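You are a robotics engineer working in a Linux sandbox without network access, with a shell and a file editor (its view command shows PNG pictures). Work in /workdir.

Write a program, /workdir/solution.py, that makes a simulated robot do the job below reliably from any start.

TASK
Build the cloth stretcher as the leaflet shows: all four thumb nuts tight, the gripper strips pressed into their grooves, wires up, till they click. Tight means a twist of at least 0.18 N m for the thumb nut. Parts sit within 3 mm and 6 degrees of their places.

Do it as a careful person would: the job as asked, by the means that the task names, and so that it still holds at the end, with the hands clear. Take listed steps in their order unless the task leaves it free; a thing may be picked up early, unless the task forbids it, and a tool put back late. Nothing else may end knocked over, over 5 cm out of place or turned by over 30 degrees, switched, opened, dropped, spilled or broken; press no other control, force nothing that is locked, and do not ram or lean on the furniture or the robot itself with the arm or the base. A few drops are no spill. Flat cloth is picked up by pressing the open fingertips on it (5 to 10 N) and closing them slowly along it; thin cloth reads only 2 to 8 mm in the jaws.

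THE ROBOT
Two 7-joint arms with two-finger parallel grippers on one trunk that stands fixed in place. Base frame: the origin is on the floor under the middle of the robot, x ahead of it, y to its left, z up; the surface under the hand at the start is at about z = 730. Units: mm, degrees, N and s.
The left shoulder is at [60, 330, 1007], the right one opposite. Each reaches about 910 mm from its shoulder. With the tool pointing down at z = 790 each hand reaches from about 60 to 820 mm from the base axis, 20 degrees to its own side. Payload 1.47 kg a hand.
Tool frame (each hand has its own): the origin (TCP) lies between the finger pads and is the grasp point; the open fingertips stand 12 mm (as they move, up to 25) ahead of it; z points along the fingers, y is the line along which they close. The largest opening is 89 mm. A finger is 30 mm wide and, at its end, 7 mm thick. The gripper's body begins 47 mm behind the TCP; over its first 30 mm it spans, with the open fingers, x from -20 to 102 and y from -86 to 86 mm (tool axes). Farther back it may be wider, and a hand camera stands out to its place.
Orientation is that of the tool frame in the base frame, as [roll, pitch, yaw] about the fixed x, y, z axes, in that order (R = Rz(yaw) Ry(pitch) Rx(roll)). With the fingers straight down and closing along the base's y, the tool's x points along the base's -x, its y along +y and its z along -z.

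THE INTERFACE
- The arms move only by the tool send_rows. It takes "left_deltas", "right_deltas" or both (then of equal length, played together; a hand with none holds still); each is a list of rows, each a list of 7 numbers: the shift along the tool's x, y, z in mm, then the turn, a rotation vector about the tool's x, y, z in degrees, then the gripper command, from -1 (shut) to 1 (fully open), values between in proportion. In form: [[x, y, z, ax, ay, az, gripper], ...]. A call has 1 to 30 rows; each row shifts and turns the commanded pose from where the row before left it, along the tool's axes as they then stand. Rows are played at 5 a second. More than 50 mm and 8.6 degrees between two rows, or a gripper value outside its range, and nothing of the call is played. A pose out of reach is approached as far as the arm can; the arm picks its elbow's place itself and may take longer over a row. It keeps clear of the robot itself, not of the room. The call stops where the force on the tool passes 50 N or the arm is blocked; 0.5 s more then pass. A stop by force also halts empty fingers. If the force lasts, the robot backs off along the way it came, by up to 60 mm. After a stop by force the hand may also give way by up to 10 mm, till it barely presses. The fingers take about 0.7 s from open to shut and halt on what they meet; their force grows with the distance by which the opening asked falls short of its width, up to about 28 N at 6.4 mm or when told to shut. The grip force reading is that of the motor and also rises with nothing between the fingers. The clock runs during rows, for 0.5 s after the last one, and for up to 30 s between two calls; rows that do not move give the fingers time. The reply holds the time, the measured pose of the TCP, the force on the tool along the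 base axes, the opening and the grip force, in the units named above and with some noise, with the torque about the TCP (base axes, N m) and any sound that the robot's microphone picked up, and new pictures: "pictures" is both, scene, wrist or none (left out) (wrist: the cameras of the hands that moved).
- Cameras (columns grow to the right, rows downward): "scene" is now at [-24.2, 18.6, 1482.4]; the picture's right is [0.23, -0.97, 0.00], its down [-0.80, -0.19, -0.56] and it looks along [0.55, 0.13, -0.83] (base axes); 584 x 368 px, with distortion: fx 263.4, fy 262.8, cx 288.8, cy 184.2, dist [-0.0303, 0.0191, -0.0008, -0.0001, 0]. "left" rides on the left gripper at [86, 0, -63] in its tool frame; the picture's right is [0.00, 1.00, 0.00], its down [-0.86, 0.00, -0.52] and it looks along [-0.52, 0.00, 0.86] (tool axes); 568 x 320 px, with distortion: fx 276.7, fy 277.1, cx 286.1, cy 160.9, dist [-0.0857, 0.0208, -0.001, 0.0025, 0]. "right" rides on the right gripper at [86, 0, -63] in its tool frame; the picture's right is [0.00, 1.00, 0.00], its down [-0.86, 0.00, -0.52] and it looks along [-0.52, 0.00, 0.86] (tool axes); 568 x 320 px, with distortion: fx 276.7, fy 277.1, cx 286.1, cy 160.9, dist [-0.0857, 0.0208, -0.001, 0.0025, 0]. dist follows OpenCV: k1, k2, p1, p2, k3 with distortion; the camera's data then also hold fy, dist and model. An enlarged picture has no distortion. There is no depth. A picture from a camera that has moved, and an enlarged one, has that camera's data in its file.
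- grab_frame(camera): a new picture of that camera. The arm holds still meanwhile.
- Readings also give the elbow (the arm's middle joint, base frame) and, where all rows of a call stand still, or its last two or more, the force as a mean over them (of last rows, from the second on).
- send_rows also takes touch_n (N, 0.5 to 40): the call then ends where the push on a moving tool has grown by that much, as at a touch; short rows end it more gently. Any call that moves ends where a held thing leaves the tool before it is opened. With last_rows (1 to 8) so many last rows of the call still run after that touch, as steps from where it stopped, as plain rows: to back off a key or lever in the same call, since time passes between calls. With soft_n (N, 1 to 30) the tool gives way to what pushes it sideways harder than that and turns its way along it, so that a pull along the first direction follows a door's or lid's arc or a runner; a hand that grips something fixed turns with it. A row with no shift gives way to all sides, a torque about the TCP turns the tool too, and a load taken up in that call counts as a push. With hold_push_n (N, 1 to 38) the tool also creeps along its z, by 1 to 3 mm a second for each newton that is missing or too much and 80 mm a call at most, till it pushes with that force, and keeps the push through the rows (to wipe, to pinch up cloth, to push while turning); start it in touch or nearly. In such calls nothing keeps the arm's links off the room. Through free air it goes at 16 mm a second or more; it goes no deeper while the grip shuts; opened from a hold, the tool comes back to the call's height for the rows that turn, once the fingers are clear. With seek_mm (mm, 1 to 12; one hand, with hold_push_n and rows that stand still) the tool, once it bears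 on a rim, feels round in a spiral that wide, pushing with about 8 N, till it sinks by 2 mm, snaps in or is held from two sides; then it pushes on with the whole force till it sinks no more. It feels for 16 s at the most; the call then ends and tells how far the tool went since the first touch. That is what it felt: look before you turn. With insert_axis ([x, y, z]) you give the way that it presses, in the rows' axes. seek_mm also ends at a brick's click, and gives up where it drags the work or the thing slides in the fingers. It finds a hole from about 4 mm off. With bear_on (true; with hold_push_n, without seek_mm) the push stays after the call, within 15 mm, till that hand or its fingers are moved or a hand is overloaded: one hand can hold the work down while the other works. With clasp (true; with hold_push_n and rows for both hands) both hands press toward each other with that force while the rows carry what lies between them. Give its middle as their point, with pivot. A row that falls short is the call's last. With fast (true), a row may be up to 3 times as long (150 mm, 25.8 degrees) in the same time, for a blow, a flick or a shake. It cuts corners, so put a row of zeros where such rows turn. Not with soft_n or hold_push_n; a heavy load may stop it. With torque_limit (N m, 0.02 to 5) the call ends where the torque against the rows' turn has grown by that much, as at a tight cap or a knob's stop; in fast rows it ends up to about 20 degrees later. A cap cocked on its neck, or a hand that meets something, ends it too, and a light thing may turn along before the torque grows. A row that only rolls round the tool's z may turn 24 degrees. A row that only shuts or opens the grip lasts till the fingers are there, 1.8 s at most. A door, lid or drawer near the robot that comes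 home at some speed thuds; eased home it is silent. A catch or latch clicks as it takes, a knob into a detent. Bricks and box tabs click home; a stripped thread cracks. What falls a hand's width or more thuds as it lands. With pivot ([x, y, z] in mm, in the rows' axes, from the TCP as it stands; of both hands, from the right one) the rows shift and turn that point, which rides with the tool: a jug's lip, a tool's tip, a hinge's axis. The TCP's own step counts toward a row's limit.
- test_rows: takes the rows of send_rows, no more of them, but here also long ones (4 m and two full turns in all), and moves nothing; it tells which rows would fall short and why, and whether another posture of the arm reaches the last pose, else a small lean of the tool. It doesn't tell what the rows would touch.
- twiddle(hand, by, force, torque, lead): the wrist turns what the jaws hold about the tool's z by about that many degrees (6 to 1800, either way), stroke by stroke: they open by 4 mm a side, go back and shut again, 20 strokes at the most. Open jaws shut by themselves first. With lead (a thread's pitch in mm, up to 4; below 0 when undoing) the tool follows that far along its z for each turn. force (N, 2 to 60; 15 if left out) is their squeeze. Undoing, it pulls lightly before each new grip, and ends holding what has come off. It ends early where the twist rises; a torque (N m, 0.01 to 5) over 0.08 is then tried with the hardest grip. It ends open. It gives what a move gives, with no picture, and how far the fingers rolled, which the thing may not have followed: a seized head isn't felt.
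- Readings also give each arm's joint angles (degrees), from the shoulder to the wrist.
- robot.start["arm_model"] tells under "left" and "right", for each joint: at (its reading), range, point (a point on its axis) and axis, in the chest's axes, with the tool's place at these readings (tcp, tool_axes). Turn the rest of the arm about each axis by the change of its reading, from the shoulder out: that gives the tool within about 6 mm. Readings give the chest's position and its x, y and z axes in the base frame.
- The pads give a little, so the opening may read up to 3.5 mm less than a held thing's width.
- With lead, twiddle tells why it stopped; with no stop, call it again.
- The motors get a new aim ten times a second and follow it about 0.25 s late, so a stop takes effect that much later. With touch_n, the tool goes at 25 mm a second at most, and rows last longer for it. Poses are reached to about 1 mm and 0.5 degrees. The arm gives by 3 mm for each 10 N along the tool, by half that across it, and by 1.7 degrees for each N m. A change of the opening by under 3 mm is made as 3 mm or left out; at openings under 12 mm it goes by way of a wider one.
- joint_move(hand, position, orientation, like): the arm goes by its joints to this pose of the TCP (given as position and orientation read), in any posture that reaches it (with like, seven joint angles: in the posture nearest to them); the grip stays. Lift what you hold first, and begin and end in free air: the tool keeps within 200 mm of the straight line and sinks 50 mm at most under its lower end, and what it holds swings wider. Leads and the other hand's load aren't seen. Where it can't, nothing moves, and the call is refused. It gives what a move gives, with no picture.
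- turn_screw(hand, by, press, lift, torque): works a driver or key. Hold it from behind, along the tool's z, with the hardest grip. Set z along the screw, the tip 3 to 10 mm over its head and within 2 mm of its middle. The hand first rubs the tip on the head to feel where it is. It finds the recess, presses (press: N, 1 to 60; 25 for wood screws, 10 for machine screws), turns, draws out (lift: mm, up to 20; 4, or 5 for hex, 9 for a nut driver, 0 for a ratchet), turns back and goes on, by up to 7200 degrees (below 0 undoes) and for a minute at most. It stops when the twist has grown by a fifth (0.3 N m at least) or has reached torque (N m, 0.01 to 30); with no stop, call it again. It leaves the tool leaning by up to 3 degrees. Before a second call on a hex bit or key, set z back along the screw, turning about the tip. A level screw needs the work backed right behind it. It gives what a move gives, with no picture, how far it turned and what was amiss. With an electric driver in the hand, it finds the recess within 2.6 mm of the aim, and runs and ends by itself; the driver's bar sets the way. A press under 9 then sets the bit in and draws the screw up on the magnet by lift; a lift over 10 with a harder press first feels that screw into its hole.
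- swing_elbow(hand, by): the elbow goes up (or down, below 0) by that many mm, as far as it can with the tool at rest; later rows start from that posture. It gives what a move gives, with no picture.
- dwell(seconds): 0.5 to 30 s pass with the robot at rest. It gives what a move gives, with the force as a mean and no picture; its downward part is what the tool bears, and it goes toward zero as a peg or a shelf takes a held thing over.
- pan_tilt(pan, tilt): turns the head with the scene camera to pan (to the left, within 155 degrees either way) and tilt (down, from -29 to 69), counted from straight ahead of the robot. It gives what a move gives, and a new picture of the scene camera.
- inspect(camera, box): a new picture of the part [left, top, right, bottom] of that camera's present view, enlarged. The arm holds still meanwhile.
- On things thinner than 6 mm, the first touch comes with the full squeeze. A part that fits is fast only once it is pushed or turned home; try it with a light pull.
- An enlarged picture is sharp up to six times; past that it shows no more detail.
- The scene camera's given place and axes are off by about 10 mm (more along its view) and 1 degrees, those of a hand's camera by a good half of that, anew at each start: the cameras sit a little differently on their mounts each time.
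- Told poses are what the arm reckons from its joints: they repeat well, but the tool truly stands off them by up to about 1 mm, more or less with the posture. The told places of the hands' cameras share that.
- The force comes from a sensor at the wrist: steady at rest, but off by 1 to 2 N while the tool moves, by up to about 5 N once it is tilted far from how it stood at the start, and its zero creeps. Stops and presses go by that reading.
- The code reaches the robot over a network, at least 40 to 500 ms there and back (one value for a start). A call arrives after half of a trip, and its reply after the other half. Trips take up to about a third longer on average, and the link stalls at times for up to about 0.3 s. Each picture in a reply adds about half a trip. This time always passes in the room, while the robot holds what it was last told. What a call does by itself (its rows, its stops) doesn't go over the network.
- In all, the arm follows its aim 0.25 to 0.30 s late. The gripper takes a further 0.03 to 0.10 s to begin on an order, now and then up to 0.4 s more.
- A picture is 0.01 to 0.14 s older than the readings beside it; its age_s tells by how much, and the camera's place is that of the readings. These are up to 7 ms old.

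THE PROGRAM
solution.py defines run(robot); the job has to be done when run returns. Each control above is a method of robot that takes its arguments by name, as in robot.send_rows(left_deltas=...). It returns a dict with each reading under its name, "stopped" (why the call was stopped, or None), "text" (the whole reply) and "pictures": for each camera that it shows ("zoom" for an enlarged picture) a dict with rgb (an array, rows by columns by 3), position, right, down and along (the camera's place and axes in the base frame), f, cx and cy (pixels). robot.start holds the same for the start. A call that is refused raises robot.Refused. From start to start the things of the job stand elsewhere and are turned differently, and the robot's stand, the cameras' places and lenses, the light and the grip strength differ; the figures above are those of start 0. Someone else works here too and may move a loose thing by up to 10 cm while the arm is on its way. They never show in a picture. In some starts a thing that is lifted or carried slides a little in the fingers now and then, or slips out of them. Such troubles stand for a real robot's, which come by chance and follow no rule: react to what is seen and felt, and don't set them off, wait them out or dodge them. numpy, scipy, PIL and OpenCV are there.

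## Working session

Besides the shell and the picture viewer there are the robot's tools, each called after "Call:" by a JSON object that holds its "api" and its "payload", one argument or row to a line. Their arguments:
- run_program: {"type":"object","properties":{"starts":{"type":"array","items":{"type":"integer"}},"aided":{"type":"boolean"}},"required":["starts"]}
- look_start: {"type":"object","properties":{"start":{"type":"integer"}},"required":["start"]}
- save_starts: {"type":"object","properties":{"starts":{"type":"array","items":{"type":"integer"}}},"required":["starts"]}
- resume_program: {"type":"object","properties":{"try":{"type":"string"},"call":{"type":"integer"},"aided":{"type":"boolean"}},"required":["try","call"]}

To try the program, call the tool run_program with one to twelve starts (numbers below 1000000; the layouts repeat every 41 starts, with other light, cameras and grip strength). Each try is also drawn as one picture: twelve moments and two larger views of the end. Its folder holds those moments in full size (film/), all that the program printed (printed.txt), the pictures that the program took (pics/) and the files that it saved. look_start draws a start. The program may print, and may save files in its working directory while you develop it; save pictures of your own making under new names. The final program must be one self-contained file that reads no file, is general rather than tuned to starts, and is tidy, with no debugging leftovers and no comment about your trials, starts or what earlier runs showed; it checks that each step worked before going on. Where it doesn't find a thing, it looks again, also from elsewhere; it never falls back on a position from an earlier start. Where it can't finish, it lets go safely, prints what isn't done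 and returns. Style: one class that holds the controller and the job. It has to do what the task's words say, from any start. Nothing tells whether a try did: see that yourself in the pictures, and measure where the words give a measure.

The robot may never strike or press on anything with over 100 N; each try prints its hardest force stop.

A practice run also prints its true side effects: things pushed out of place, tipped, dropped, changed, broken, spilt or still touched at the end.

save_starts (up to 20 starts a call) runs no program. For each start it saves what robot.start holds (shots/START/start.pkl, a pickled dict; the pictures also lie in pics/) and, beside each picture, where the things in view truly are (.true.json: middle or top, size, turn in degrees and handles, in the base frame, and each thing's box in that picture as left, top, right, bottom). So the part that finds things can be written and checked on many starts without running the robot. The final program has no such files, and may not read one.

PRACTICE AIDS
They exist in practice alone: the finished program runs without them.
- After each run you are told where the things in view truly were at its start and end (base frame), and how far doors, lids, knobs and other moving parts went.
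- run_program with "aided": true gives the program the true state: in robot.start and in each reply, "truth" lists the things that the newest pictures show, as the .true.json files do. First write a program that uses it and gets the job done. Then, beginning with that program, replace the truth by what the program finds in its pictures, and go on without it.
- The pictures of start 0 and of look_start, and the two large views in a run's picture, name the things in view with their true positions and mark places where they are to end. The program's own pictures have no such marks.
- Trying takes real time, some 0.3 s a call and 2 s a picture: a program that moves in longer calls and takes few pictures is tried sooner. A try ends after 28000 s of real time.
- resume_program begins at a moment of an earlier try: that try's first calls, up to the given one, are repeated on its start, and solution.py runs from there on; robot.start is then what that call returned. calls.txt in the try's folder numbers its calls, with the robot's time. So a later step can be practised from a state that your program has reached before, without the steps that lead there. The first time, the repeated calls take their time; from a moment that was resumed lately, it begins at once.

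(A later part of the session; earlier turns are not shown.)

```bash
cd /workdir && ls && wc -l src/*.py && cat src/00_head.py src/10_class.py
```

```text
__pycache__
build.py
cal.pkl
core.py
ctx.sh
dev.py
devjob.py
e1.py
e10.py
e11.py
e12.py
e13.py
e14.py
e15.py
e16.py
e2.py
e3.py
e4.py
e5.py
e6.py
e7.py
e8.py
e9.py
ed.py
exp1.py
exp2.py
g1.py
g2.py
g3.py
g4.py
ins.py
kin0.py
lg.sh
mo1.pkl
mo2.pkl
mont.py
o1.py
o2.py
off.py
ol.py
pics
q.py
runs
sd.py
shots
show.py
show2.py
sm.py
sol_main.py
sol_stress.py
solution.py
sq.py
src
start0
t1.py
t10.py
t11.py
t12.py
t13.py
t14.py
t15.py
t16.py
t17.py
t18.py
t19.py
t2.py
t20.py
t21.py
t22.py
t23.py
t24.py
t25.py
t26.py
t27.py
t28.py
t29.py
t3.py
t30.py
t31.py
t32.py
t33.py
t34.py
t35.py
t36.py
t37.py
t4.py
t5.py
t6.py
t7.py
t8.py
t9.py
truth.py
v
vis0.py
   375 src/00_head.py
   283 src/10_class.py
   217 src/20_see.py
   507 src/30_find.py
   346 src/40_pick.py
   253 src/50_build.py
    54 src/60_fasten.py
    78 src/70_run.py
  2113 total
"""Builds the cloth stretcher: cheeks, brace, cross rails, side rails, thumb nuts, gripper strips.

Lengths are in mm, angles in degrees, poses are 4 x 4 matrices. A part's own frame has its origin in the
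middle of its underside, x along its length and z up.
"""
import collections
import contextlib
import functools
import itertools
from types import SimpleNamespace as Record

import cv2
import numpy as np
from scipy.spatial.transform import Rotation

HANDS = ('left', 'right')
OTHER = {'left': 'right', 'right': 'left'}
SIDE = {'left': 1, 'right': -1}
UP = np.array([0., 0., 1.])
Spot = collections.namedtuple('Spot', 'pose match aloft', defaults=(1., False))
Plan = collections.namedtuple('Plan', 'hand grasp opening cost askew', defaults=(0., 0., np.eye(4)))


# ---------------------------------------------------------------- geometry

def shift(x=0., y=0., z=0.):
    pose = np.eye(4)
    pose[:3, 3] = x, y, z
    return pose


def turn(x=0., y=0., z=0.):
    pose = np.eye(4)
    pose[:3, :3] = cv2.Rodrigues(np.radians([x, y, z], dtype=float))[0]
    return pose


def frame(axes, origin):
    pose = np.eye(4)
    pose[:3, :3], pose[:3, 3] = axes, origin
    return pose


def inverse(pose):
    return frame(pose[:3, :3].T, -pose[:3, :3].T @ pose[:3, 3])


def apply(pose, points):
    return np.asarray(points, float) @ pose[:3, :3].T + pose[:3, 3]


def rotation_of(pose):
    return np.degrees(Rotation.from_matrix(pose[:3, :3]).as_rotvec())


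def heading(vector):
    return float(np.degrees(np.arctan2(vector[1], vector[0])))


def wrap(angle, period=360):
    return (angle + period / 2) % period - period / 2


def norm(vector):
    return float(np.linalg.norm(vector))


def unit(vector):
    return vector / np.maximum(np.linalg.norm(vector, axis=-1, keepdims=True), 1e-9)


def ramp(value, zero, one):
    return np.clip((value - zero) / (one - zero), 0, 1)


def angle_between(a, b):
    return float(np.degrees(np.arccos(np.clip(unit(a) @ unit(b), -1, 1))))


def swing(a, b):
    """The smallest turn that takes direction a to direction b."""
    return turn(*unit(np.cross(a, b)) * angle_between(a, b))


def apart(a, b):
    """Distance and angle between two poses."""
    return norm(a[:3, 3] - b[:3, 3]), norm(rotation_of(inverse(a) @ b))


def nudged(pose, step):
    """The pose shifted and turned about its own origin, along its parent's axes."""
    return frame(turn(*step[3:])[:3, :3] @ pose[:3, :3], pose[:3, 3] + step[:3])


def blend(a, b, share):
    return nudged(a, share * np.r_[b[:3, 3] - a[:3, 3], rotation_of(b @ inverse(a))])


def boxes(*spans):
    """Boxes from (x0, x1, y0, y1, z0, z1), as an array of lower and upper corners."""
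    return np.sort(np.array(spans, float).reshape(-1, 3, 2), axis=2).transpose(0, 2, 1)


def inside(points, spans):
    return ((points[:, None] > spans[:, 0]) & (points[:, None] < spans[:, 1])).all(2).any(1)


def placed(*posed_boxes):
    """Middles, axes and half sizes of the boxes of several (pose, boxes) pairs."""
    return (np.concatenate([apply(pose, b.mean(1)) for pose, b in posed_boxes]),
            np.concatenate([np.broadcast_to(pose[:3, :3], (len(b), 3, 3)) for pose, b in posed_boxes]),
            np.concatenate([(b[:, 1] - b[:, 0]) / 2 for _, b in posed_boxes]))


def lowest(pose, spans):
    middle, axes, half = placed((pose, spans))
    return float((middle[:, 2] - (abs(axes[:, 2]) * half).sum(1)).min())


def corners(part):
    """The corners of a loose part's outer box."""
    return apply(part.pose, list(itertools.product(*zip(part.shape.bulk.min((0, 1)), part.shape.bulk.max((0, 1))))))


def gap(first, second, far=60.):
    """The least separation between two sets of placed boxes; below 0 where they overlap."""
    (ca, ra, ha), (cb, rb, hb) = first, second
    ea, eb = (np.einsum('nij,nj->ni', abs(r), h) for r, h in ((ra, ha), (rb, hb)))
    i, j = np.nonzero((abs(ca[:, None] - cb) - ea[:, None] - eb).max(2) < far)
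    if not len(i):
        return far
    a, b = ra[i].transpose(0, 2, 1), rb[j].transpose(0, 2, 1)
    axes = np.concatenate([a, b, unit(np.cross(a[:, :, None], b[:, None]).reshape(-1, 9, 3))], axis=1)
    span = (abs(axes @ ra[i]) @ ha[i, :, None] + abs(axes @ rb[j]) @ hb[j, :, None])[..., 0]
    free = abs(axes @ (cb[j] - ca[i])[..., None])[..., 0] - span
    return min(far, float(np.where(span > 1e-3, free, -1e3).max(1).min()))


def hidden(points, eye, solids):
    """Which points lie behind one of the placed boxes, seen from the eye."""
    middle, axes, half = solids
    start = np.einsum('bi,bij->bj', eye - middle, axes)
    ray = (points - eye) @ axes
    ray = np.where(abs(ray) < 1e-6, 1e-6, ray)
    half = (half - .2)[:, None]
    low, high = (-half - start[:, None]) / ray, (half - start[:, None]) / ray
    enter, leave = np.minimum(low, high).max(2), np.maximum(low, high).min(2)
    return ((enter < leave) & (enter < 1) & (leave > 0)).any(0)


# ---------------------------------------------------------------- the kit and the gripper

def make_shape(size, colour, solid, rings=(), posts=(), round_body=False):
    """A part's model: boxes, rings (x, z, radius, facing, rim) and upright posts (x, z0, z1, radius)."""
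    points, tangents = [np.zeros((0, 3))], [np.zeros((0, 3))]
    for box, axis in itertools.product([] if round_body else solid, range(3)):
        u, v = (axis + 1) % 3, (axis + 2) % 3
        length = box[1, axis] - box[0, axis]
        count = int(np.clip(length / 2, 3, 10 + length / 9))
        for a, b in itertools.product(box[:, u], box[:, v]):
            line = np.zeros((count, 3))
            line[:, axis], line[:, u], line[:, v] = box[0, axis] + length * (np.arange(count) + .5) / count, a, b
            line = line[sum(inside(line + du * np.eye(3)[u] + dv * np.eye(3)[v], solid) for du in (-.05, .05) for dv in (-.05, .05)) == 1]
            points.append(line)
            tangents.append(np.tile(np.eye(3)[axis], (len(line), 1)))
    bulk = solid
    if posts and not round_body:
        bulk = np.concatenate([solid, boxes(*[(x - r, x + r, -r, r, z0, z1) for x, z0, z1, r in posts])])
    if round_body:
        bulk = boxes((-size[0] / 2, size[0] / 2, -size[1] / 2, size[1] / 2, 0, size[2]))
    filling = np.random.default_rng(0).uniform(solid.min((0, 1)), solid.max((0, 1)), (250, 3))
    return Record(size=np.array(size, float), colour=colour, solid=solid, bulk=bulk, rings=rings, posts=posts, filling=filling[inside(filling, solid)],
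                  points=np.concatenate(points), tangents=np.concatenate(tangents), middle=np.array([0, 0, size[2] / 2]))


def rail_boxes(lap_low, lap_high):
    return boxes((-81.5, 81.5, -18, 18, 0, 13), (-81.5, 81.5, 8.5, 18, 13, 18), (-81.5, 81.5, -18, -8.5, 13, 18),
                 *[(s * 70.6, s * 81.5, -8.5, 8.5, 13, 18) for s in (-1, 1)],
                 *[(s * 81.5, s * 118, -18, 18, lap_low, lap_high) for s in (-1, 1)])


def holes(low, high):
    return [(x, z, 3.45, facing, False) for x in (-100, 100) for z, facing in ((low, -1), (high, 1))]


SHAPES = {
    'base': make_shape((260, 260, 18), 'pale', boxes(
        (-130, 130, -130, 130, 0, 8), (-130, 130, -90.5, 90.5, 8, 18),
        *[(-130, 130, s * 109.5, s * 130, 8, 18) for s in (-1, 1)],
        *[(s * 115.5, s * 130, t * 90.5, t * 109.5, 8, 18) for s in (-1, 1) for t in (-1, 1)])),
    'cheek': make_shape((230, 18, 70), 'brown', boxes(
        (-115, 115, -9, 9, 0, 28.5), *[(s * 8.5, s * 115, -9, 9, 28.5, 70) for s in (-1, 1)]),
        rings=[(x, 100, 2.3, 1, False) for x in (-100, 100)], posts=[(x, 70, 100, 3) for x in (-100, 100)]),
    'brace': make_shape((250, 16, 36), 'pale', boxes(
        (-125, 125, -8, 8, 18.2, 36), (-90.5, 90.5, -8, 8, 0, 18.2), *[(s * 109.8, s * 125, -8, 8, 0, 18.2) for s in (-1, 1)])),
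    'cross rail': make_shape((236, 36, 18), 'pale', rail_boxes(0, 9), rings=holes(0, 9)),
    'side rail': make_shape((236, 36, 18), 'brown', rail_boxes(9, 18), rings=holes(9, 18)),
    'nut': make_shape((26, 26, 14), 'black', boxes(
        (-8.3, 8.3, -8.3, 8.3, 4, 13), (-11, 11, -4.5, 4.5, 4, 13), (-4.5, 4.5, -11, 11, 4, 13), (-6, 6, -6, 6, 1, 4)),
        rings=[(0, 13.8, 12.3, 1, True), (0, 3.3, 12.3, -1, True), (0, 0, 9.2, -1, True), (0, 13.2, 3.3, 1, False), (0, .8, 3.3, -1, False)],
        posts=[(0, 3, 14, 12.8)], round_body=True),
    'strip': make_shape((140, 16, 13), 'grey', boxes((-70, 70, -8, 8, 0, 13))),
    'mat': make_shape((350, 900, 8), 'blue', boxes((-175, 175, -450, 450, 0, 8))),
}
LOOK_ALIKES = {'pale': ('pale', 'grey'), 'brown': ('brown',), 'black': ('black',), 'grey': ('grey', 'black')}
TABLE_TOP, STANDS = boxes((-205, 400, -900, 590, -50, 200)), (-178, -232)
CHEEK_STANDS = boxes(*[(x - 13, x + 13, y + s * 9.5, y + s * 16, 8, 20) for x in (-80, 80) for y in STANDS for s in (-1, 1)])

# The leaflet in a frame at the middle of its foot: its bulk, and spots on it with and without a drawing.
LEAFLET = boxes(*[(.53 * z - 4, 195, -214, 214, z, z + 34) for z in range(0, 270, 34)])
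DRAWN = apply(turn(y=28), [(0, y, z) for z, row in ((222, (151, 51, -50, -150)), (134, (151, 51, -50)), (52, (100, -100))) for y in row])
BLANK = apply(turn(y=28), [(0, y, z) for z, row in ((222, (100, 0, -100)), (180, (151, 51, -50)), (134, (100, 0, -150)),
                                                    (52, (170, 30, -40, -160))) for y in row])

# The leaflet's steps: each kind of part with its places in the base's frame, whose x runs along the slots.
PLACES = {
    'cheek': [shift(0, y, 8) for y in (100, -100)],
    'brace': [shift(0, 0, 18.7) @ turn(z=90)],
    'cross rail': [shift(x, 0, 78) @ turn(z=90) for x in (100, -100)],
    'side rail': [shift(0, y, 78) for y in (100, -100)],
    'nut': [shift(x, y, 96) for x in (100, -100) for y in (100, -100)],
    'strip': [shift(x, 0, 90.5) @ turn(z=90) for x in (100, -100)] + [shift(0, y, 90.5) for y in (100, -100)],
}
SEARCH_ORDER = 'cheek', 'side rail', 'cross rail', 'brace', 'strip', 'nut'
FINISHED = boxes((-130, 130, -130, 130, 0, 18), (-118, 118, -118, 118, 18, 110))

# How each kind is held: spots along it and heights of the fingertips over its underside. How it goes in: its slope, and as heights
# over its place, where it enters, meets the rim that sets its ends, is levelled and may be let go. Last, the kinds that take it.
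HOLDS = {kind: Record(spots=spots, heights=heights, slope=slope, depth=depth, rim=rim, level=level, home=home, seats=seats)
         for kind, spots, heights, slope, (depth, rim, level, home), seats in (
    ('cheek', (-26, 26, -55, 55), (35,), 1.6, (10, 10, 4.5, 2.5), ()),
    ('brace', (0, -28, 28, -55, 55), (15, 10, 22), 1.6, (60, 18, 12.5, 2.5), ('cheek',)),
    ('cross rail', (0, -25, 25, -55, 55), (3, 6, 9), 1.6, (30, 30, 21, 2.5), ('cheek',)),
    ('side rail', (0, -25, 25, -55, 55), (3, 6, 9), 1.6, (21, 21, 4.5, 2.5), ('cheek',)),
    ('nut', (0,), (2.5, 4.5, 7, 10), 0, (12, 12, 12, 9), ('side rail',)),
    ('strip', (0, -20, 20, -40, 40), (7, 3), .9, (5.5, 5.5, 4.5, 3.6), ('cross rail', 'side rail')))}

THREAD_PITCH, TIGHT, HARDEST_PRESS = 1., .3, 36.
WIRY = .016
OPEN = 89.
WRIST_BACK, WRIST_OUT = 247., 76.
UPPER_ARM, FOREARM, FOREARM_KINK = 297.7, 351.2, 12.75
REST_JOINTS = [-55, -15, 0, 125, 0, 70, 0]
GIVE = np.array([.15, .15, .3, 1.7, 1.7, 1.7])
FINGERS_DOWN = turn(x=180)
SIGHT_LINES = [UP] + [(turn(z=bearing) @ turn(y=tilt))[:3, 2] for tilt in (14, 28, 42) for bearing in range(0, 360, 45)]


def elbow_for(wrist):
    """Where the raised elbow is for a wrist; both from the shoulder."""
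    along = unit(wrist)
    out = min((UPPER_ARM ** 2 - FOREARM ** 2 + wrist @ wrist) / (2 * norm(wrist)), UPPER_ARM)
    return out * along + unit(UP - along[2] * along) * np.sqrt(max(UPPER_ARM ** 2 - out ** 2, 0))


def limb(start, end):
    """The pose and box of an arm's link between two points."""
    return shift(*start) @ swing(UP + 1e-6, end - start), boxes((-45, 45, -45, 45, 0, norm(end - start)))


def fingertip(width):
    """How far the fingertips stand ahead of the TCP at this opening."""
    return float(np.sqrt(54.7 ** 2 - (width / 2 - 9) ** 2)) - 29.8


def gripper_boxes(width):
    """Two boxes for the fingers' ends, then the rest of the hand with its camera and the wrist."""
    inner, tip = width / 2, fingertip(width)
    spans = [(-16, 16, s * inner, s * (inner + 7), tip - 42, tip) for s in (-1, 1)]
    for s in (-1, 1):
        spans += [(-10, 10, s * inner, s * (inner + 14), tip - 42, tip - 8),
                  (-15, 15, s * min(inner, 14), s * (inner + 20), -47, tip - 34),
                  (-8, 8, s * 20, s * (55 + .36 * width), -88, tip - 52)]
    return boxes(*spans, (-28, 28, -53, 53, -90, -46), (-40, 40, -53, 53, -160, -90), (-58, -30, -18, 18, -120, -80),
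                 (30, 114, -22, 22, -125, -58), (-60, 60, -60, 60, -300, -160))


def outline(shape, eye):
    """Points and tangents of the edges that may show from the eye, in the part's frame."""
    points, tangents = [shape.points], [shape.tangents]
    for x, z, radius, facing, rim in shape.rings:
        angles = np.linspace(0, 2 * np.pi, 40 if rim else 14, endpoint=False)
        out = np.c_[np.cos(angles), np.sin(angles), 0 * angles]
        ring = radius * out + (x, 0, z)
        seen = ((eye[2] - z) * facing > 0) | (rim & (((eye - ring) * out).sum(1) > 0))
        points.append(ring[seen])
        tangents.append(np.cross(UP, out)[seen])
    for x, low, high, radius in shape.posts:
        sight = eye - (x, 0, (low + high) / 2)
        if norm(sight[:2]) > max(1.5 * radius, .2 * abs(sight[2])):
            out = unit(sight * (1, 1, 0))
            back = radius / norm(sight[:2])
            for s in (-1, 1):
                side = back * out + s * np.sqrt(1 - back ** 2) * np.cross(UP, out)
                points.append(radius * side + (x, 0, 0) + np.linspace(low + 2, high - 2, int((high - low) / 2.5))[:, None] * UP)
                tangents.append(np.tile(UP, (len(points[-1]), 1)))
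    return np.concatenate(points), np.concatenate(tangents)


# ---------------------------------------------------------------- pictures

def told_camera(picture):
    u, _, v = np.linalg.svd(np.array([picture['right'], picture['down'], picture['along']], float).T)
< truncated lines 408-472 >
...el
    profile = sum(sample(view.cache[level], line + k * aside) for k in (-1, 0, 1)) / 3
    slope = np.linalg.norm(profile[:, 2:] - profile[:, :-2], axis=2)
    before, middle, after = slope[:, :-2], slope[:, 1:-1], slope[:, 2:]
    peak = (middle >= before) & (middle > after)
    fine = .5 * (before - after) / np.minimum(before - 2 * middle + after, -1e-9)
    return offsets[2:-2] + step * np.where(peak, fine, 0), peak * middle / (np.linalg.norm(profile[:, 2:-2], axis=2) + 70), step


class Trouble(Exception):
    """A step did not work out; the job looks again and retries."""


class StretcherJob:

    def __init__(self, robot):
        self.robot = robot
        self.reading = dict(robot.start)
        self.shoulder = {hand: np.array(robot.start['chest position']) + np.array(robot.start['arm_model'][hand]['point'][1])
                         for hand in HANDS}
        self.grip = {hand: 1. for hand in HANDS}
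        self.held = {hand: None for hand in HANDS}
        self.aim = {hand: self.tool(hand) for hand in HANDS}
        self.unloaded = {hand: self.wrench(hand) for hand in HANDS}
        self.told_mount = {'scene': np.eye(4)}
        self.mount = {camera: Record(pose=np.eye(4), kind='error') for camera in (*HANDS, 'scene')}
        self.white = {}
        self.base = self.mat = None
        self.parts = []
        self.fixtures = []
        self.mirages = []
        self.misfits = []
        self.releases = []
        self.setbacks = []
        self.dead_ends = []
        self.vain_searches = 0
        self.scene_pose = None
        self.table = 730.
        self.parked = {hand: placed(*self.whole_arm(hand, self.rest_pose(hand), 25)) for hand in HANDS}

    # ------------------------------------------------------------ readings and rows

    def call(self, control, **arguments):
        try:
            reply = getattr(self.robot, control)(**arguments)
        except self.robot.Refused as refusal:
            raise Trouble(f'{control} was refused: {refusal}')
        self.reading.update(reply)
        if 'hand' in arguments:
            self.aim[arguments['hand']] = self.tool(arguments['hand'])
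        return reply

    def tool(self, hand):
        axes = Rotation.from_euler('xyz', self.reading[hand + '_orientation'], degrees=True).as_matrix()
        return frame(axes, self.reading[hand + '_position'])

    def width(self, hand):
        return self.reading[hand + '_grip_width']

    def wrench(self, hand):
        return np.r_[self.reading[hand + '_ft_force'], self.reading[hand + '_torque']]

    def load(self, hand):
        """Force and torque on the tool beyond those it last had in free air."""
        return self.wrench(hand) - self.unloaded[hand]

    def still(self, hand, count=1):
        return [[0.] * 6 + [self.grip[hand]]] * count

    def rows(self, hand, path, pace, ease=True):
        """Rows along a list of poses, with at most pace (mm, degrees) in each."""
        marks = np.r_[0, np.cumsum([max(np.divide(apart(a, b), pace)) + 1e-9 for a, b in zip(path, path[1:])])]
        count = int(np.ceil(marks[-1] + (1 if ease and marks[-1] > .5 else 0)))
        steps = np.ones(count)
        if ease and count > 2:
            steps[[0, -1]] = .5
        rows, last = [], path[0]
        for mark in np.cumsum(steps) / steps.sum() * marks[-1]:
            k = min(np.searchsorted(marks, mark), len(path) - 1)
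            pose = blend(path[k - 1], path[k], (mark - marks[k - 1]) / (marks[k] - marks[k - 1]))
            step = inverse(last) @ pose
            rows.append([*step[:3, 3].tolist(), *rotation_of(step).tolist(), self.grip[hand]])
            last = pose
        return rows

    def send(self, hand, rows, **options):
        for first in range(0, len(rows), 30):
            reply = self.call('send_rows', **{hand + '_deltas': rows[first:first + 30]}, **options)
            self.follow(hand, rows[first:first + 30], reply['stopped'], options.get('fast'))
            if reply['stopped']:
                break
        self.check_load(hand)
        return reply

    def follow(self, hand, rows, stopped, in_air):
        """Keeps track of the commanded pose, which the arm meets only roughly and leaves under a load."""
        if in_air and not stopped:
            self.unloaded[hand] = self.wrench(hand)
        felt, poses = nudged(self.tool(hand), -GIVE * self.load(hand)), [self.aim[hand]]
        for row in rows:
            start, end = poses[-1], poses[-1] @ shift(*row[:3]) @ turn(*row[3:6])
            poses += [blend(start, end, share) for share in ((.25, .5, .75, 1) if stopped else (1,))]
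        told = min(poses, key=lambda pose: norm((pose - felt)[:3, 3])) if stopped else poses[-1]
        shares = ramp(np.array(apart(told, felt)), np.array([.7, .35]), np.array([1.5, .75]))
        self.aim[hand] = blend(told, felt, np.repeat(.3 + .7 * shares, 3))

    def line(self, hand, goal, pace=(25, 6), **options):
        """A straight move; returns the reply."""
        return self.send(hand, self.rows(hand, [self.aim[hand], goal], pace) + self.still(hand), **options)

    def set_jaws(self, hand, width):
        self.grip[hand] = float(np.clip(2 * width / OPEN - 1, -1, 1))
        return self.send(hand, self.still(hand))

    # ------------------------------------------------------------ reach and clearance

    def polar(self, hand, pose):
        """Radius and bearing from the shoulder, height, lean (two numbers) and the wrist's twist."""
        out = pose[:3, 3] - self.shoulder[hand]
        local = turn(z=-heading(out)) @ pose
        lean = swing(-UP, local[:3, 2])
        return np.r_[norm(out[:2]), heading(out), pose[2, 3], rotation_of(lean)[:2], heading((inverse(lean) @ local)[:3, 0])]

    def from_polar(self, hand, polar):
        radius, bearing, height, lean_x, lean_y, twist = polar
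        return (shift(*self.shoulder[hand][:2], height) @ turn(z=bearing) @ shift(radius)
                @ turn(lean_x, lean_y) @ turn(z=twist) @ FINGERS_DOWN)

    def wrist(self, hand, pose):
        """Where the wrist is, from the shoulder."""
        along = pose[:3, 2]
        out = pose[:3, 3] - WRIST_BACK * along - self.shoulder[hand]
        bent = unit(out * (1, 1, 0)) + .5 * UP
        return out - WRIST_OUT * unit(bent - along * (bent @ along))

    def wrist_bend(self, hand, pose):
        """How far the tool is bent down and sideways from the forearm, as sines, with the elbow up."""
        wrist = self.wrist(hand, pose)
        forearm = wrist - elbow_for(wrist)
        level = unit(wrist * (1, 1, 0))
        slope = np.arctan2(forearm[2], forearm @ level) - np.radians(FOREARM_KINK)
        return pose[:3, 2] @ (np.sin(slope) * level - np.cos(slope) * UP), pose[:3, 2] @ (-level[1], level[0], 0)

    def strain(self, hand, pose, twist_limit=150):
        """0 for an easy pose, rising to 1 at the limits of the arm, infinite beyond. Poses that have failed cost more."""
        extension, twist = norm(self.wrist(hand, pose)), abs(self.polar(hand, pose)[5])
        ahead = pose[0, 3] - WRIST_BACK * pose[0, 2]
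        shares = (extension - 590) / 52, (215 - extension) / 65, (twist - twist_limit + 40) / 40, (230 - ahead) / 90
        if max(shares) > 1:
            return np.inf
        down, sideways = self.wrist_bend(hand, pose)
        failures = sum(other == hand and (np.array(apart(pose, failed)) < (70, 10)).all() for other, failed in self.dead_ends)
        return sum(max(share, 0) ** 2 for share in shares) + ramp(down, .3, 0) * (.5 + 4 * abs(sideways)) + 2.5 * failures

    def pose_of(self, part, tools=None):
        """Where a part is in the robot's frame; it may be loose, in a hand or on the base."""
        if part.carrier in HANDS:
            return (tools[part.carrier] if tools else self.tool(part.carrier)) @ part.pose
        return self.base.pose @ part.pose if part.carrier == 'base' else part.pose

    def obstacles(self, without=(), extra=()):
        things = [(self.pose_of(part), part.shape.bulk + (0 if part.sure else np.array([[-2], [2]]))) for part in self.parts
                  if part.carrier not in HANDS and not any(part is other for other in without)]
        floor = boxes((-2000, 2000, -2000, 2000, self.table - 100, self.table))
        return placed((np.eye(4), floor), *things, *extra, *[(f.pose, f.boxes) for f in self.fixtures])

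    def elbow(self, hand, pose):
        if pose is None:
            return np.array(self.reading[hand + '_elbow'])
        return self.shoulder[hand] + elbow_for(self.wrist(hand, pose))

    def arm(self, hand, pose=None, room=0.):
        """The hand, the forearm and the load as (pose, boxes) pairs, with room around them; as they stand if no pose is given."""
        elbow, pose, load = self.elbow(hand, pose), self.tool(hand) if pose is None else pose, self.held[hand]
        limbs = [(pose, gripper_boxes(self.width(hand))), limb(pose[:3, 3] - WRIST_BACK * pose[:3, 2], elbow)]
        limbs += [(pose @ load.pose, load.shape.bulk)] if load else []
        return [(where, spans + [[-room], [room]]) for where, spans in limbs]

    def whole_arm(self, hand, pose=None, room=0.):
        """The same with the upper arm and the column under the shoulder."""
        shoulder = self.shoulder[hand]
        limbs = limb(shoulder, self.elbow(hand, pose)), limb(shoulder, shoulder - 260 * UP)
        return self.arm(hand, pose, room) + [(where, spans + [[-room - 15], [room + 15]]) for where, spans in limbs]

    def clearance(self, hand, pose, obstacles):
        """How far the arm and its load keep from the obstacles."""
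        return gap(placed(*self.arm(hand, pose)), obstacles)

    # ------------------------------------------------------------ travel

    def within_reach(self, hand, polar):
        """The polar pose drawn in or pushed out till the arm reaches it."""
        polar = polar.copy()
        for _ in range(60):
            extension = norm(self.wrist(hand, self.from_polar(hand, polar)))
            if 160 < extension < 640:
                break
            polar[0] += -3 if extension > 400 else 3
        return polar

    def route(self, hand, start, goal):
        """Legs of a free path: straight over if possible, else up, across and down."""
        obstacles = self.obstacles(extra=self.whole_arm(OTHER[hand], room=10))
        a, b = self.polar(hand, start), self.polar(hand, goal)
        last_joint = SIDE[hand] * self.reading[hand + '_joint angles'][6]
        a[5] = last_joint + wrap(a[5] - last_joint)
        ends = [self.clearance(hand, pose, obstacles) for pose in (start, goal)]
        best = None
        higher, lower = max(a[2], b[2]), min(a[2], b[2])
        for height in (None, *np.arange(higher, self.table + 420, 25), *np.arange(higher - 25, lower, -25)):
            corners = [a, b] if height is None else [a, np.r_[a[:2], height, a[3:]], np.r_[b[:2], height, b[3:]], b]
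            legs = []
            for p, q in zip(corners, corners[1:]):
                count = int(np.ceil(max(np.abs(q - p) / (15, 1.5, 15, 4, 4, 6))))
                if count:
                    legs.append([self.from_polar(hand, self.within_reach(hand, p + (q - p) * k / count)) for k in range(count + 1)])
            if not legs:
                return [[start, goal]]
            legs[0][0], legs[-1][-1] = start, goal
            worst = 0
            for pose in itertools.chain(*legs):
                wanted = min(22, *[end - 2 + .15 * norm(pose[:3, 3] - p[:3, 3]) for end, p in zip(ends, (start, goal))])
                worst = max(worst, wanted - self.clearance(hand, pose, obstacles))
            if worst <= 0:
                return legs
            if best is None or worst < best[0] - 1:
                best = worst, legs
        return best[1] if best[0] < 14 else None

    def travel(self, hand, goal, optional=False):
        """Takes the hand to a pose through free air. Toward an optional goal it goes as far as it gets."""
        if goal is None:
            raise Trouble(f'the {hand} hand has no free place to go')
        for attempt in range(1 if optional else 4):
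            if attempt == 2 or self.wound_up(hand, goal):
                self.unwind(hand)
            legs = self.route(hand, self.aim[hand], goal)
            if legs:
                rows = [row for leg in legs for row in self.rows(hand, leg, (45, 14) if self.held[hand] else (65, 20))]
                stopped = self.send(hand, rows + self.still(hand), fast=True)['stopped']
                if (np.array(apart(self.tool(hand), goal)) < (2.5, 1.2)).all():
                    return
                if stopped and 'force' in stopped:
                    self.give_up(hand, goal, f'the {hand} hand met something on its way')
        if not optional:
            self.give_up(hand, goal, f'the {hand} hand does not reach its goal')

    def give_up(self, hand, pose, why):
        self.dead_ends.append((hand, pose))
        raise Trouble(why)

    def check_load(self, hand):
        part = self.held[hand]
        if part and self.width(hand) < part.grasp.width - 6:
            self.held[hand] = None
            self.releases.append((part.kind, self.pose_of(part)[:3, 3]))
            self.parts = [other for other in self.parts if other is not part]
            raise Trouble(f'the {part.kind} slipped out of the fingers')

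    def wound_up(self, hand, goal):
        """Whether the arm has twisted toward its joints' ends, or carries its elbow too far aside for this goal."""
        joints = np.array(self.reading[hand + '_joint angles'])
        straight = self.wrist_bend(hand, goal)[0] < .35
        return abs(joints[[0, 2, 4]]).max() > 140 or self.elbow_aside(hand) > (70 if straight else 220)

    def elbow_aside(self, hand):
        return norm(self.elbow(hand, None) - self.elbow(hand, self.tool(hand)))

    def rest_pose(self, hand):
        return self.from_polar(hand, (330, 55 * SIDE[hand], self.table + 290, 0, 0, 0))

    def park(self, hand):
        if apart(self.tool(hand), self.rest_pose(hand))[0] > 10:
            self.travel(hand, self.rest_pose(hand))
            if self.elbow_aside(hand) > 70:
                self.unwind(hand)

    def unwind(self, hand):
        """Brings the arm from any posture to its rest, elbow up; a flipped wrist gets there by way of a stretched one."""
        def by_joints(pose):
            angles = Rotation.from_matrix(pose[:3, :3]).as_euler('xyz', degrees=True)
            with contextlib.suppress(Trouble):
                return self.call('joint_move', hand=hand, position=pose[:3, 3].tolist(), orientation=angles.tolist(), like=REST_JOINTS)

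        self.back_off(hand, shift(z=max(0, self.table + 290 - self.tool(hand)[2, 3])) @ self.tool(hand), (45, 8))
        for bearing in (10, -20, 40):
            if by_joints(self.rest_pose(hand)):
                break
            by_joints(self.from_polar(hand, (600, bearing * SIDE[hand], self.table + 420, 0, -80, 0)))
        self.send(hand, self.still(hand))
```

```bash
cd /workdir && cat src/20_see.py
```

```text
    # ------------------------------------------------------------ taking pictures

    def snap(self, camera, box=None, station=None):
        """A view: a picture with the poses of the hands. Views from one stand share a station."""
        if box is None:
            picture = self.call('grab_frame', camera=camera)['pictures'][camera]
        else:
            picture = self.call('inspect', camera=camera, box=[int(round(edge)) for edge in box])['pictures']['zoom']
        tools = {hand: self.tool(hand) for hand in HANDS}
        stand = told_camera(picture)
        if camera in HANDS:
            self.told_mount.setdefault(camera, inverse(tools[camera]) @ stand)
            stand = tools[camera] = stand @ inverse(self.told_mount[camera])
        else:
            self.scene_pose = stand
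        limbs = [pair for hand in HANDS if hand != camera for pair in self.limbs(hand)]
        return Record(picture=picture, camera=camera, stand=stand, tools=tools, limbs=limbs, cache={},
                      widths={hand: self.width(hand) for hand in HANDS}, station=station or Record(pose=np.eye(4), kind='error'))

    def limbs(self, hand):
        """The forearm and the upper arm, as they may hide things."""
        elbow = self.elbow(hand, None)
        links = limb(apply(self.tool(hand), (0, 0, -WRIST_BACK)), elbow), limb(elbow, self.shoulder[hand])
        return [(where, spans + [[-25], [25]]) for where, spans in links]

    def lens(self, camera):
        """A camera's pose on its hand, as told and then corrected."""
        return self.told_mount[camera] @ self.mount[camera].pose

    def camera_of(self, view, steady=False):
        """The camera's pose; steady leaves out the arm's error, which a held part shares."""
        return view.stand @ (np.eye(4) if steady else view.station.pose) @ self.lens(view.camera)

    def zoom_on(self, camera, points, margin=8., station=None, most=6.):
        """An enlarged view of the place of these points, or None if they are out of sight."""
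        lens = self.robot.start['pictures'][camera]
        height, width = lens['rgb'].shape[:2]
        pose = (self.tool(camera) if camera in HANDS else self.scene_pose) @ self.lens(camera)
        local = apply(inverse(pose), np.reshape(points, (-1, 3)))
        pixels = project(lens, local)
        seen = within(lens, pixels, -60)
        if not within(lens, pixels).any():
            return None
        room = margin * lens['f'] / local[seen, 2].min()
        low, high = np.maximum(pixels[seen].min(0) - room, 0), np.minimum(pixels[seen].max(0) + room, (width, height))
        size = np.array([width, height]) * min(1, max(1 / most, *(high - low) / (width, height)))
        corner = np.clip((low + high - size) / 2, 0, (width, height) - size)
        return self.snap(camera, np.r_[corner, corner + size], station)

    def tiles(self, camera):
        """The camera's whole view as four enlarged pictures."""
        height, width = self.robot.start['pictures'][camera]['rgb'].shape[:2]
        station = Record(pose=np.eye(4), kind='error')
        return [self.snap(camera, np.array([x, y, x + .53, y + .53]) * (width, height, width, height), station)
                for x in (0, .47) for y in (0, .47)]

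    @staticmethod
    def about(toward):
        """Directions to look from, each with a cost for straying from this one."""
        return [(aim, angle_between(aim, toward) / 12) for aim in (unit(toward), *SIGHT_LINES)]

    def viewpoint(self, hand, target, distance, aims, twist=None, across=None, beside=()):
        """The best pose from which the hand's camera sees the target, from one of the aims (direction, cost)."""
        mount, now = self.lens(hand), self.polar(hand, self.tool(hand))
        bearing = heading(target - self.shoulder[hand])
        options = []
        for (aim, cost), roll in itertools.product(aims, range(-150, 151, 15)):
            axes = swing(-UP, -aim) @ turn(z=bearing + roll - 90) @ FINGERS_DOWN
            pose = frame(axes[:3, :3], target + distance * aim) @ inverse(mount)
            polar = self.polar(hand, pose)
            cost += self.strain(hand, pose) + ((lean / 34) ** 4 if (lean := norm(polar[3:5])) < 52 else np.inf)
            cost += abs(polar[5] - now[5]) / 150 if twist is None else abs(polar[5] - twist) / 20
            if across is not None:
                cost += 3 * (1 - (axes[:3, 0] @ across) ** 2)
            options.append((cost, len(options), pose, aim))
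        room = self.obstacles(extra=beside or self.whole_arm(OTHER[hand], self.rest_pose(OTHER[hand]), 10))
        for cost, _, pose, aim in sorted(options):
            if cost < np.inf and self.clearance(hand, pose, room) > 25:
                return Record(pose=pose, cost=cost, hand=hand, aim=aim)
        return Record(pose=None, cost=np.inf, hand=hand, aim=UP)

    def best_viewpoint(self, *wishes, **options):
        return min((self.viewpoint(hand, *wishes, **options) for hand in HANDS), key=lambda stand: stand.cost)

    # ------------------------------------------------------------ fitting models to pictures

    def visible(self, view, part, others):
        """The part's edge points and tangents that show in the view, in the robot's frame."""
        pose = self.pose_of(part, view.tools)
        camera = self.camera_of(view, part.carrier == view.camera)
        points, tangents = outline(part.shape, apply(inverse(pose), camera[:3, 3]))
        points, tangents = apply(pose, points), tangents @ pose[:3, :3].T
        solids = [(self.pose_of(other, view.tools), other.shape.solid if other is part else other.shape.bulk) for other in others]
        keep = self.in_sight(view, camera, points, solids) & (abs((unit(points - camera[:3, 3]) * tangents).sum(1)) < .97)
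        return points[keep], tangents[keep], camera

    @staticmethod
    def in_sight(view, camera, points, solids):
        """Which points show in the view, past these solids and the arms."""
        keep = within(view.picture, project(view.picture, apply(inverse(camera), points)), 4)
        hands = [(view.tools[hand], gripper_boxes(view.widths[hand])[:8 if hand == view.camera else 13] + [[-1.5, 0, -1], [1.5, 0, 1.5]])
                 for hand in HANDS]
        if keep.any():
            keep[keep] = ~hidden(points[keep], camera[:3, 3], placed(*solids, *hands, *view.limbs))
        return keep

    def bystanders(self, parts):
        """These parts and the known ones near enough to hide them."""
        return parts + [other for other in self.parts if not any(other is part for part in parts) and other.sure
                        and (other.carrier in HANDS or any(apart(self.pose_of(other), self.pose_of(part))[0] < 300 for part in parts))]

    def fit(self, views, parts, free, reaches=(5, 3, 1.8, 1, .7)):
        """Moves the free frames, given as (frame, six sigmas), till the parts' edges lie on those in the views.

        Returns the share of each part's visible edge points that found an edge, and their number.
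        """
        others = self.bystanders(parts)
        slots = {id(thing): 6 * k for k, (thing, _) in enumerate(free)}
        sigma = np.concatenate([np.array(s, float) for _, s in free] + [[]])
        moved = np.concatenate([np.r_[thing.pose[:3, 3], rotation_of(thing.pose)] * (thing.kind == 'error') for thing, _ in free] + [[]])
        for reach in reaches:
            tracks = [self.track(view, part, others, reach, slots) for view in views for part in parts]
            tracks = [track for track in tracks if track]
            step = np.zeros(len(sigma))
            for narrow in (.7, .45, .3):
                normal, pull = np.diag(sigma ** -2.), -moved / sigma ** 2
                for track in tracks:
                    miss = track.offsets - (track.jacobian @ step[track.columns])[:, None]
                    spread = max(narrow * reach * track.scale, .8)
                    likely = np.minimum(track.strengths, .08) ** .7 * np.exp(-.5 * (miss / spread) ** 2)
                    pick = np.arange(len(miss)), likely.argmax(1)
                    track.miss, track.strength = miss[pick], track.strengths[pick]
                    weight = np.clip(track.strength / .03 - .15, 0, 1) / (1 + (2 * track.miss / spread) ** 2) ** 2
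                    weight = weight / (.8 + .3 * track.scale + .3 * spread) ** 2
                    weighted = track.jacobian.T * weight
                    normal[np.ix_(track.columns, track.columns)] += weighted @ track.jacobian
                    pull[track.columns] += weighted @ track.offsets[pick]
                step = np.linalg.solve(normal, pull) if len(sigma) else step
            moved += step
            for thing, _ in free:
                thing.pose = nudged(thing.pose, step[slots[id(thing)]:][:6])
        results = []
        for part in parts:
            hits = np.concatenate([np.clip(t.strength / .015 - .4, 0, 1) * (abs(t.miss) < .7 + .35 * t.scale)
                                   for t in tracks if t.part is part] + [[]])
            results.append(Record(share=hits.sum() / max(len(hits), 1), count=len(hits), evidence=(hits - .4).sum()))
        return results

    def search(self, views, part, axes, sigma):
        """Tries many steps of a part, of about sigma along and round these axes, and takes the best by edges and colour."""
        basis = np.kron(np.eye(2), axes) * sigma
        others, reach = self.bystanders([part]), 2 * max(sigma[:3]) + 3
        tracks = [track for view in views if (track := self.track(view, part, others, reach, {id(part): 0}))]
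        borders = [self.colour_border(track) for track in tracks]
        chance, best = np.random.default_rng(0), np.zeros((1, 6))
        for spread, blur in ((1, 3), (.4, 1.8), (.2, 1.2), (.1, .8)):
            steps = np.repeat(best, 1200 // len(best), 0)
            steps = np.r_[best, steps + spread * chance.standard_normal(steps.shape)]
            score = -(steps ** 2).sum(1) * (1 + .005 * sum(len(track.strengths) for track in tracks))
            for track, border in zip(tracks, borders):
                width = max(blur * track.scale / track.pitch, 1)
                edges = cv2.GaussianBlur(ramp(track.strengths, .005, .07) ** .7, (0, 1), width, borderType=cv2.BORDER_CONSTANT)
                profile = (np.tanh(2.5 * width * edges) + 1.5 * border).astype(np.float32)
                across = np.float32(track.jacobian @ basis / track.pitch) @ np.float32(steps.T) + (profile.shape[1] - 1) / 2
                down = np.repeat(np.arange(len(profile), dtype=np.float32)[:, None], len(steps), 1)
                score += cv2.remap(profile, across, down, cv2.INTER_LINEAR).sum(0)
            best = steps[np.argsort(-score)[:30]]
        part.pose = nudged(part.pose, basis @ best[0])
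        return score.max() / max(1, sum(len(track.strengths) for track in tracks))

    def colour_border(self, track):
        """How well the part's colour ends at each offset from the points of its silhouette."""
        view, part, count = track.view, track.part, track.strengths.shape[1]
        mask = silhouette(view.picture, track.camera, placed((self.pose_of(part, view.tools), part.shape.solid)))
        before, after = (np.float32(sample(mask, (track.pixels + s * 3 * track.scale * track.normals)[:, None])) for s in (-1, 1))
        line = track.pixels[:, None] + track.pitch * (np.arange(count) - (count - 1) / 2)[:, None] * track.normals[:, None]
        half = int(5 * track.scale / track.pitch) + 1
        colour = sample(self.colours(view)[part.shape.colour], line)
        return (before - after) * cv2.filter2D(colour, -1, np.r_[np.ones(half), 0, -np.ones(half)][None] / half, borderType=cv2.BORDER_REPLICATE)

    def track(self, view, part, others, reach, slots):
        """The picture's edges near a part's edge points, and how those points move with the free frames."""
        points, tangents, camera = self.visible(view, part, others)
        if len(points) < 3:
            return None
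        local = apply(inverse(camera), points)
        pixels = project(view.picture, local)
        slopes = np.stack([project(view.picture, local + .1 * axis) - pixels for axis in camera[:3, :3]], 2) * 10
        normals = unit((slopes @ tangents[..., None])[..., 0])[:, ::-1] * (1, -1)
        gradient = (normals[:, None] @ slopes)[:, 0]
        scale = view.picture['f'] / np.median(local[:, 2])
        offsets, strengths, pitch = edges_near(view, pixels, normals, max(3., 1.3 * reach * scale))
        pose, own = self.pose_of(part, view.tools), part.carrier == view.camera
        chain = [(part, pose, 1), (self.mount[view.camera], camera, -1)]
        if not own:
            chain.append((view.station, view.stand @ view.station.pose, -1))
        if part.carrier == 'base':
            chain.append((self.base, self.base.pose, 1))
        columns, blocks = [], [np.zeros((len(points), 0))]
        for thing, where, sign in chain:
            if id(thing) in slots:
                axes = where[:3, :3] @ thing.pose[:3, :3].T
                columns += range(slots[id(thing)], slots[id(thing)] + 6)
                blocks += [sign * gradient @ axes, sign * np.radians(np.cross(points - where[:3, 3], gradient) @ axes)]
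        return Record(part=part, view=view, camera=camera, pixels=pixels, normals=normals, offsets=offsets, strengths=strengths,
                      scale=scale, pitch=pitch, columns=np.array(columns, int), jacobian=np.concatenate(blocks, axis=1))

    @staticmethod
    def stations(views, sigma=(.4, .4, .4, .05, .05, .05), but_last=True):
        """The arm's small errors at each stand, as free frames; the last stand is the reference."""
        found = list({id(view.station): view.station for view in views}.values())
        return [(station, sigma) for station in (found[:-1] if but_last else found)]

    @staticmethod
    def new_part(kind, pose):
        return Record(kind=kind, shape=SHAPES[kind], pose=pose, carrier=None, sure=False, examined=False, fast=False, place=None, score=1.)
```

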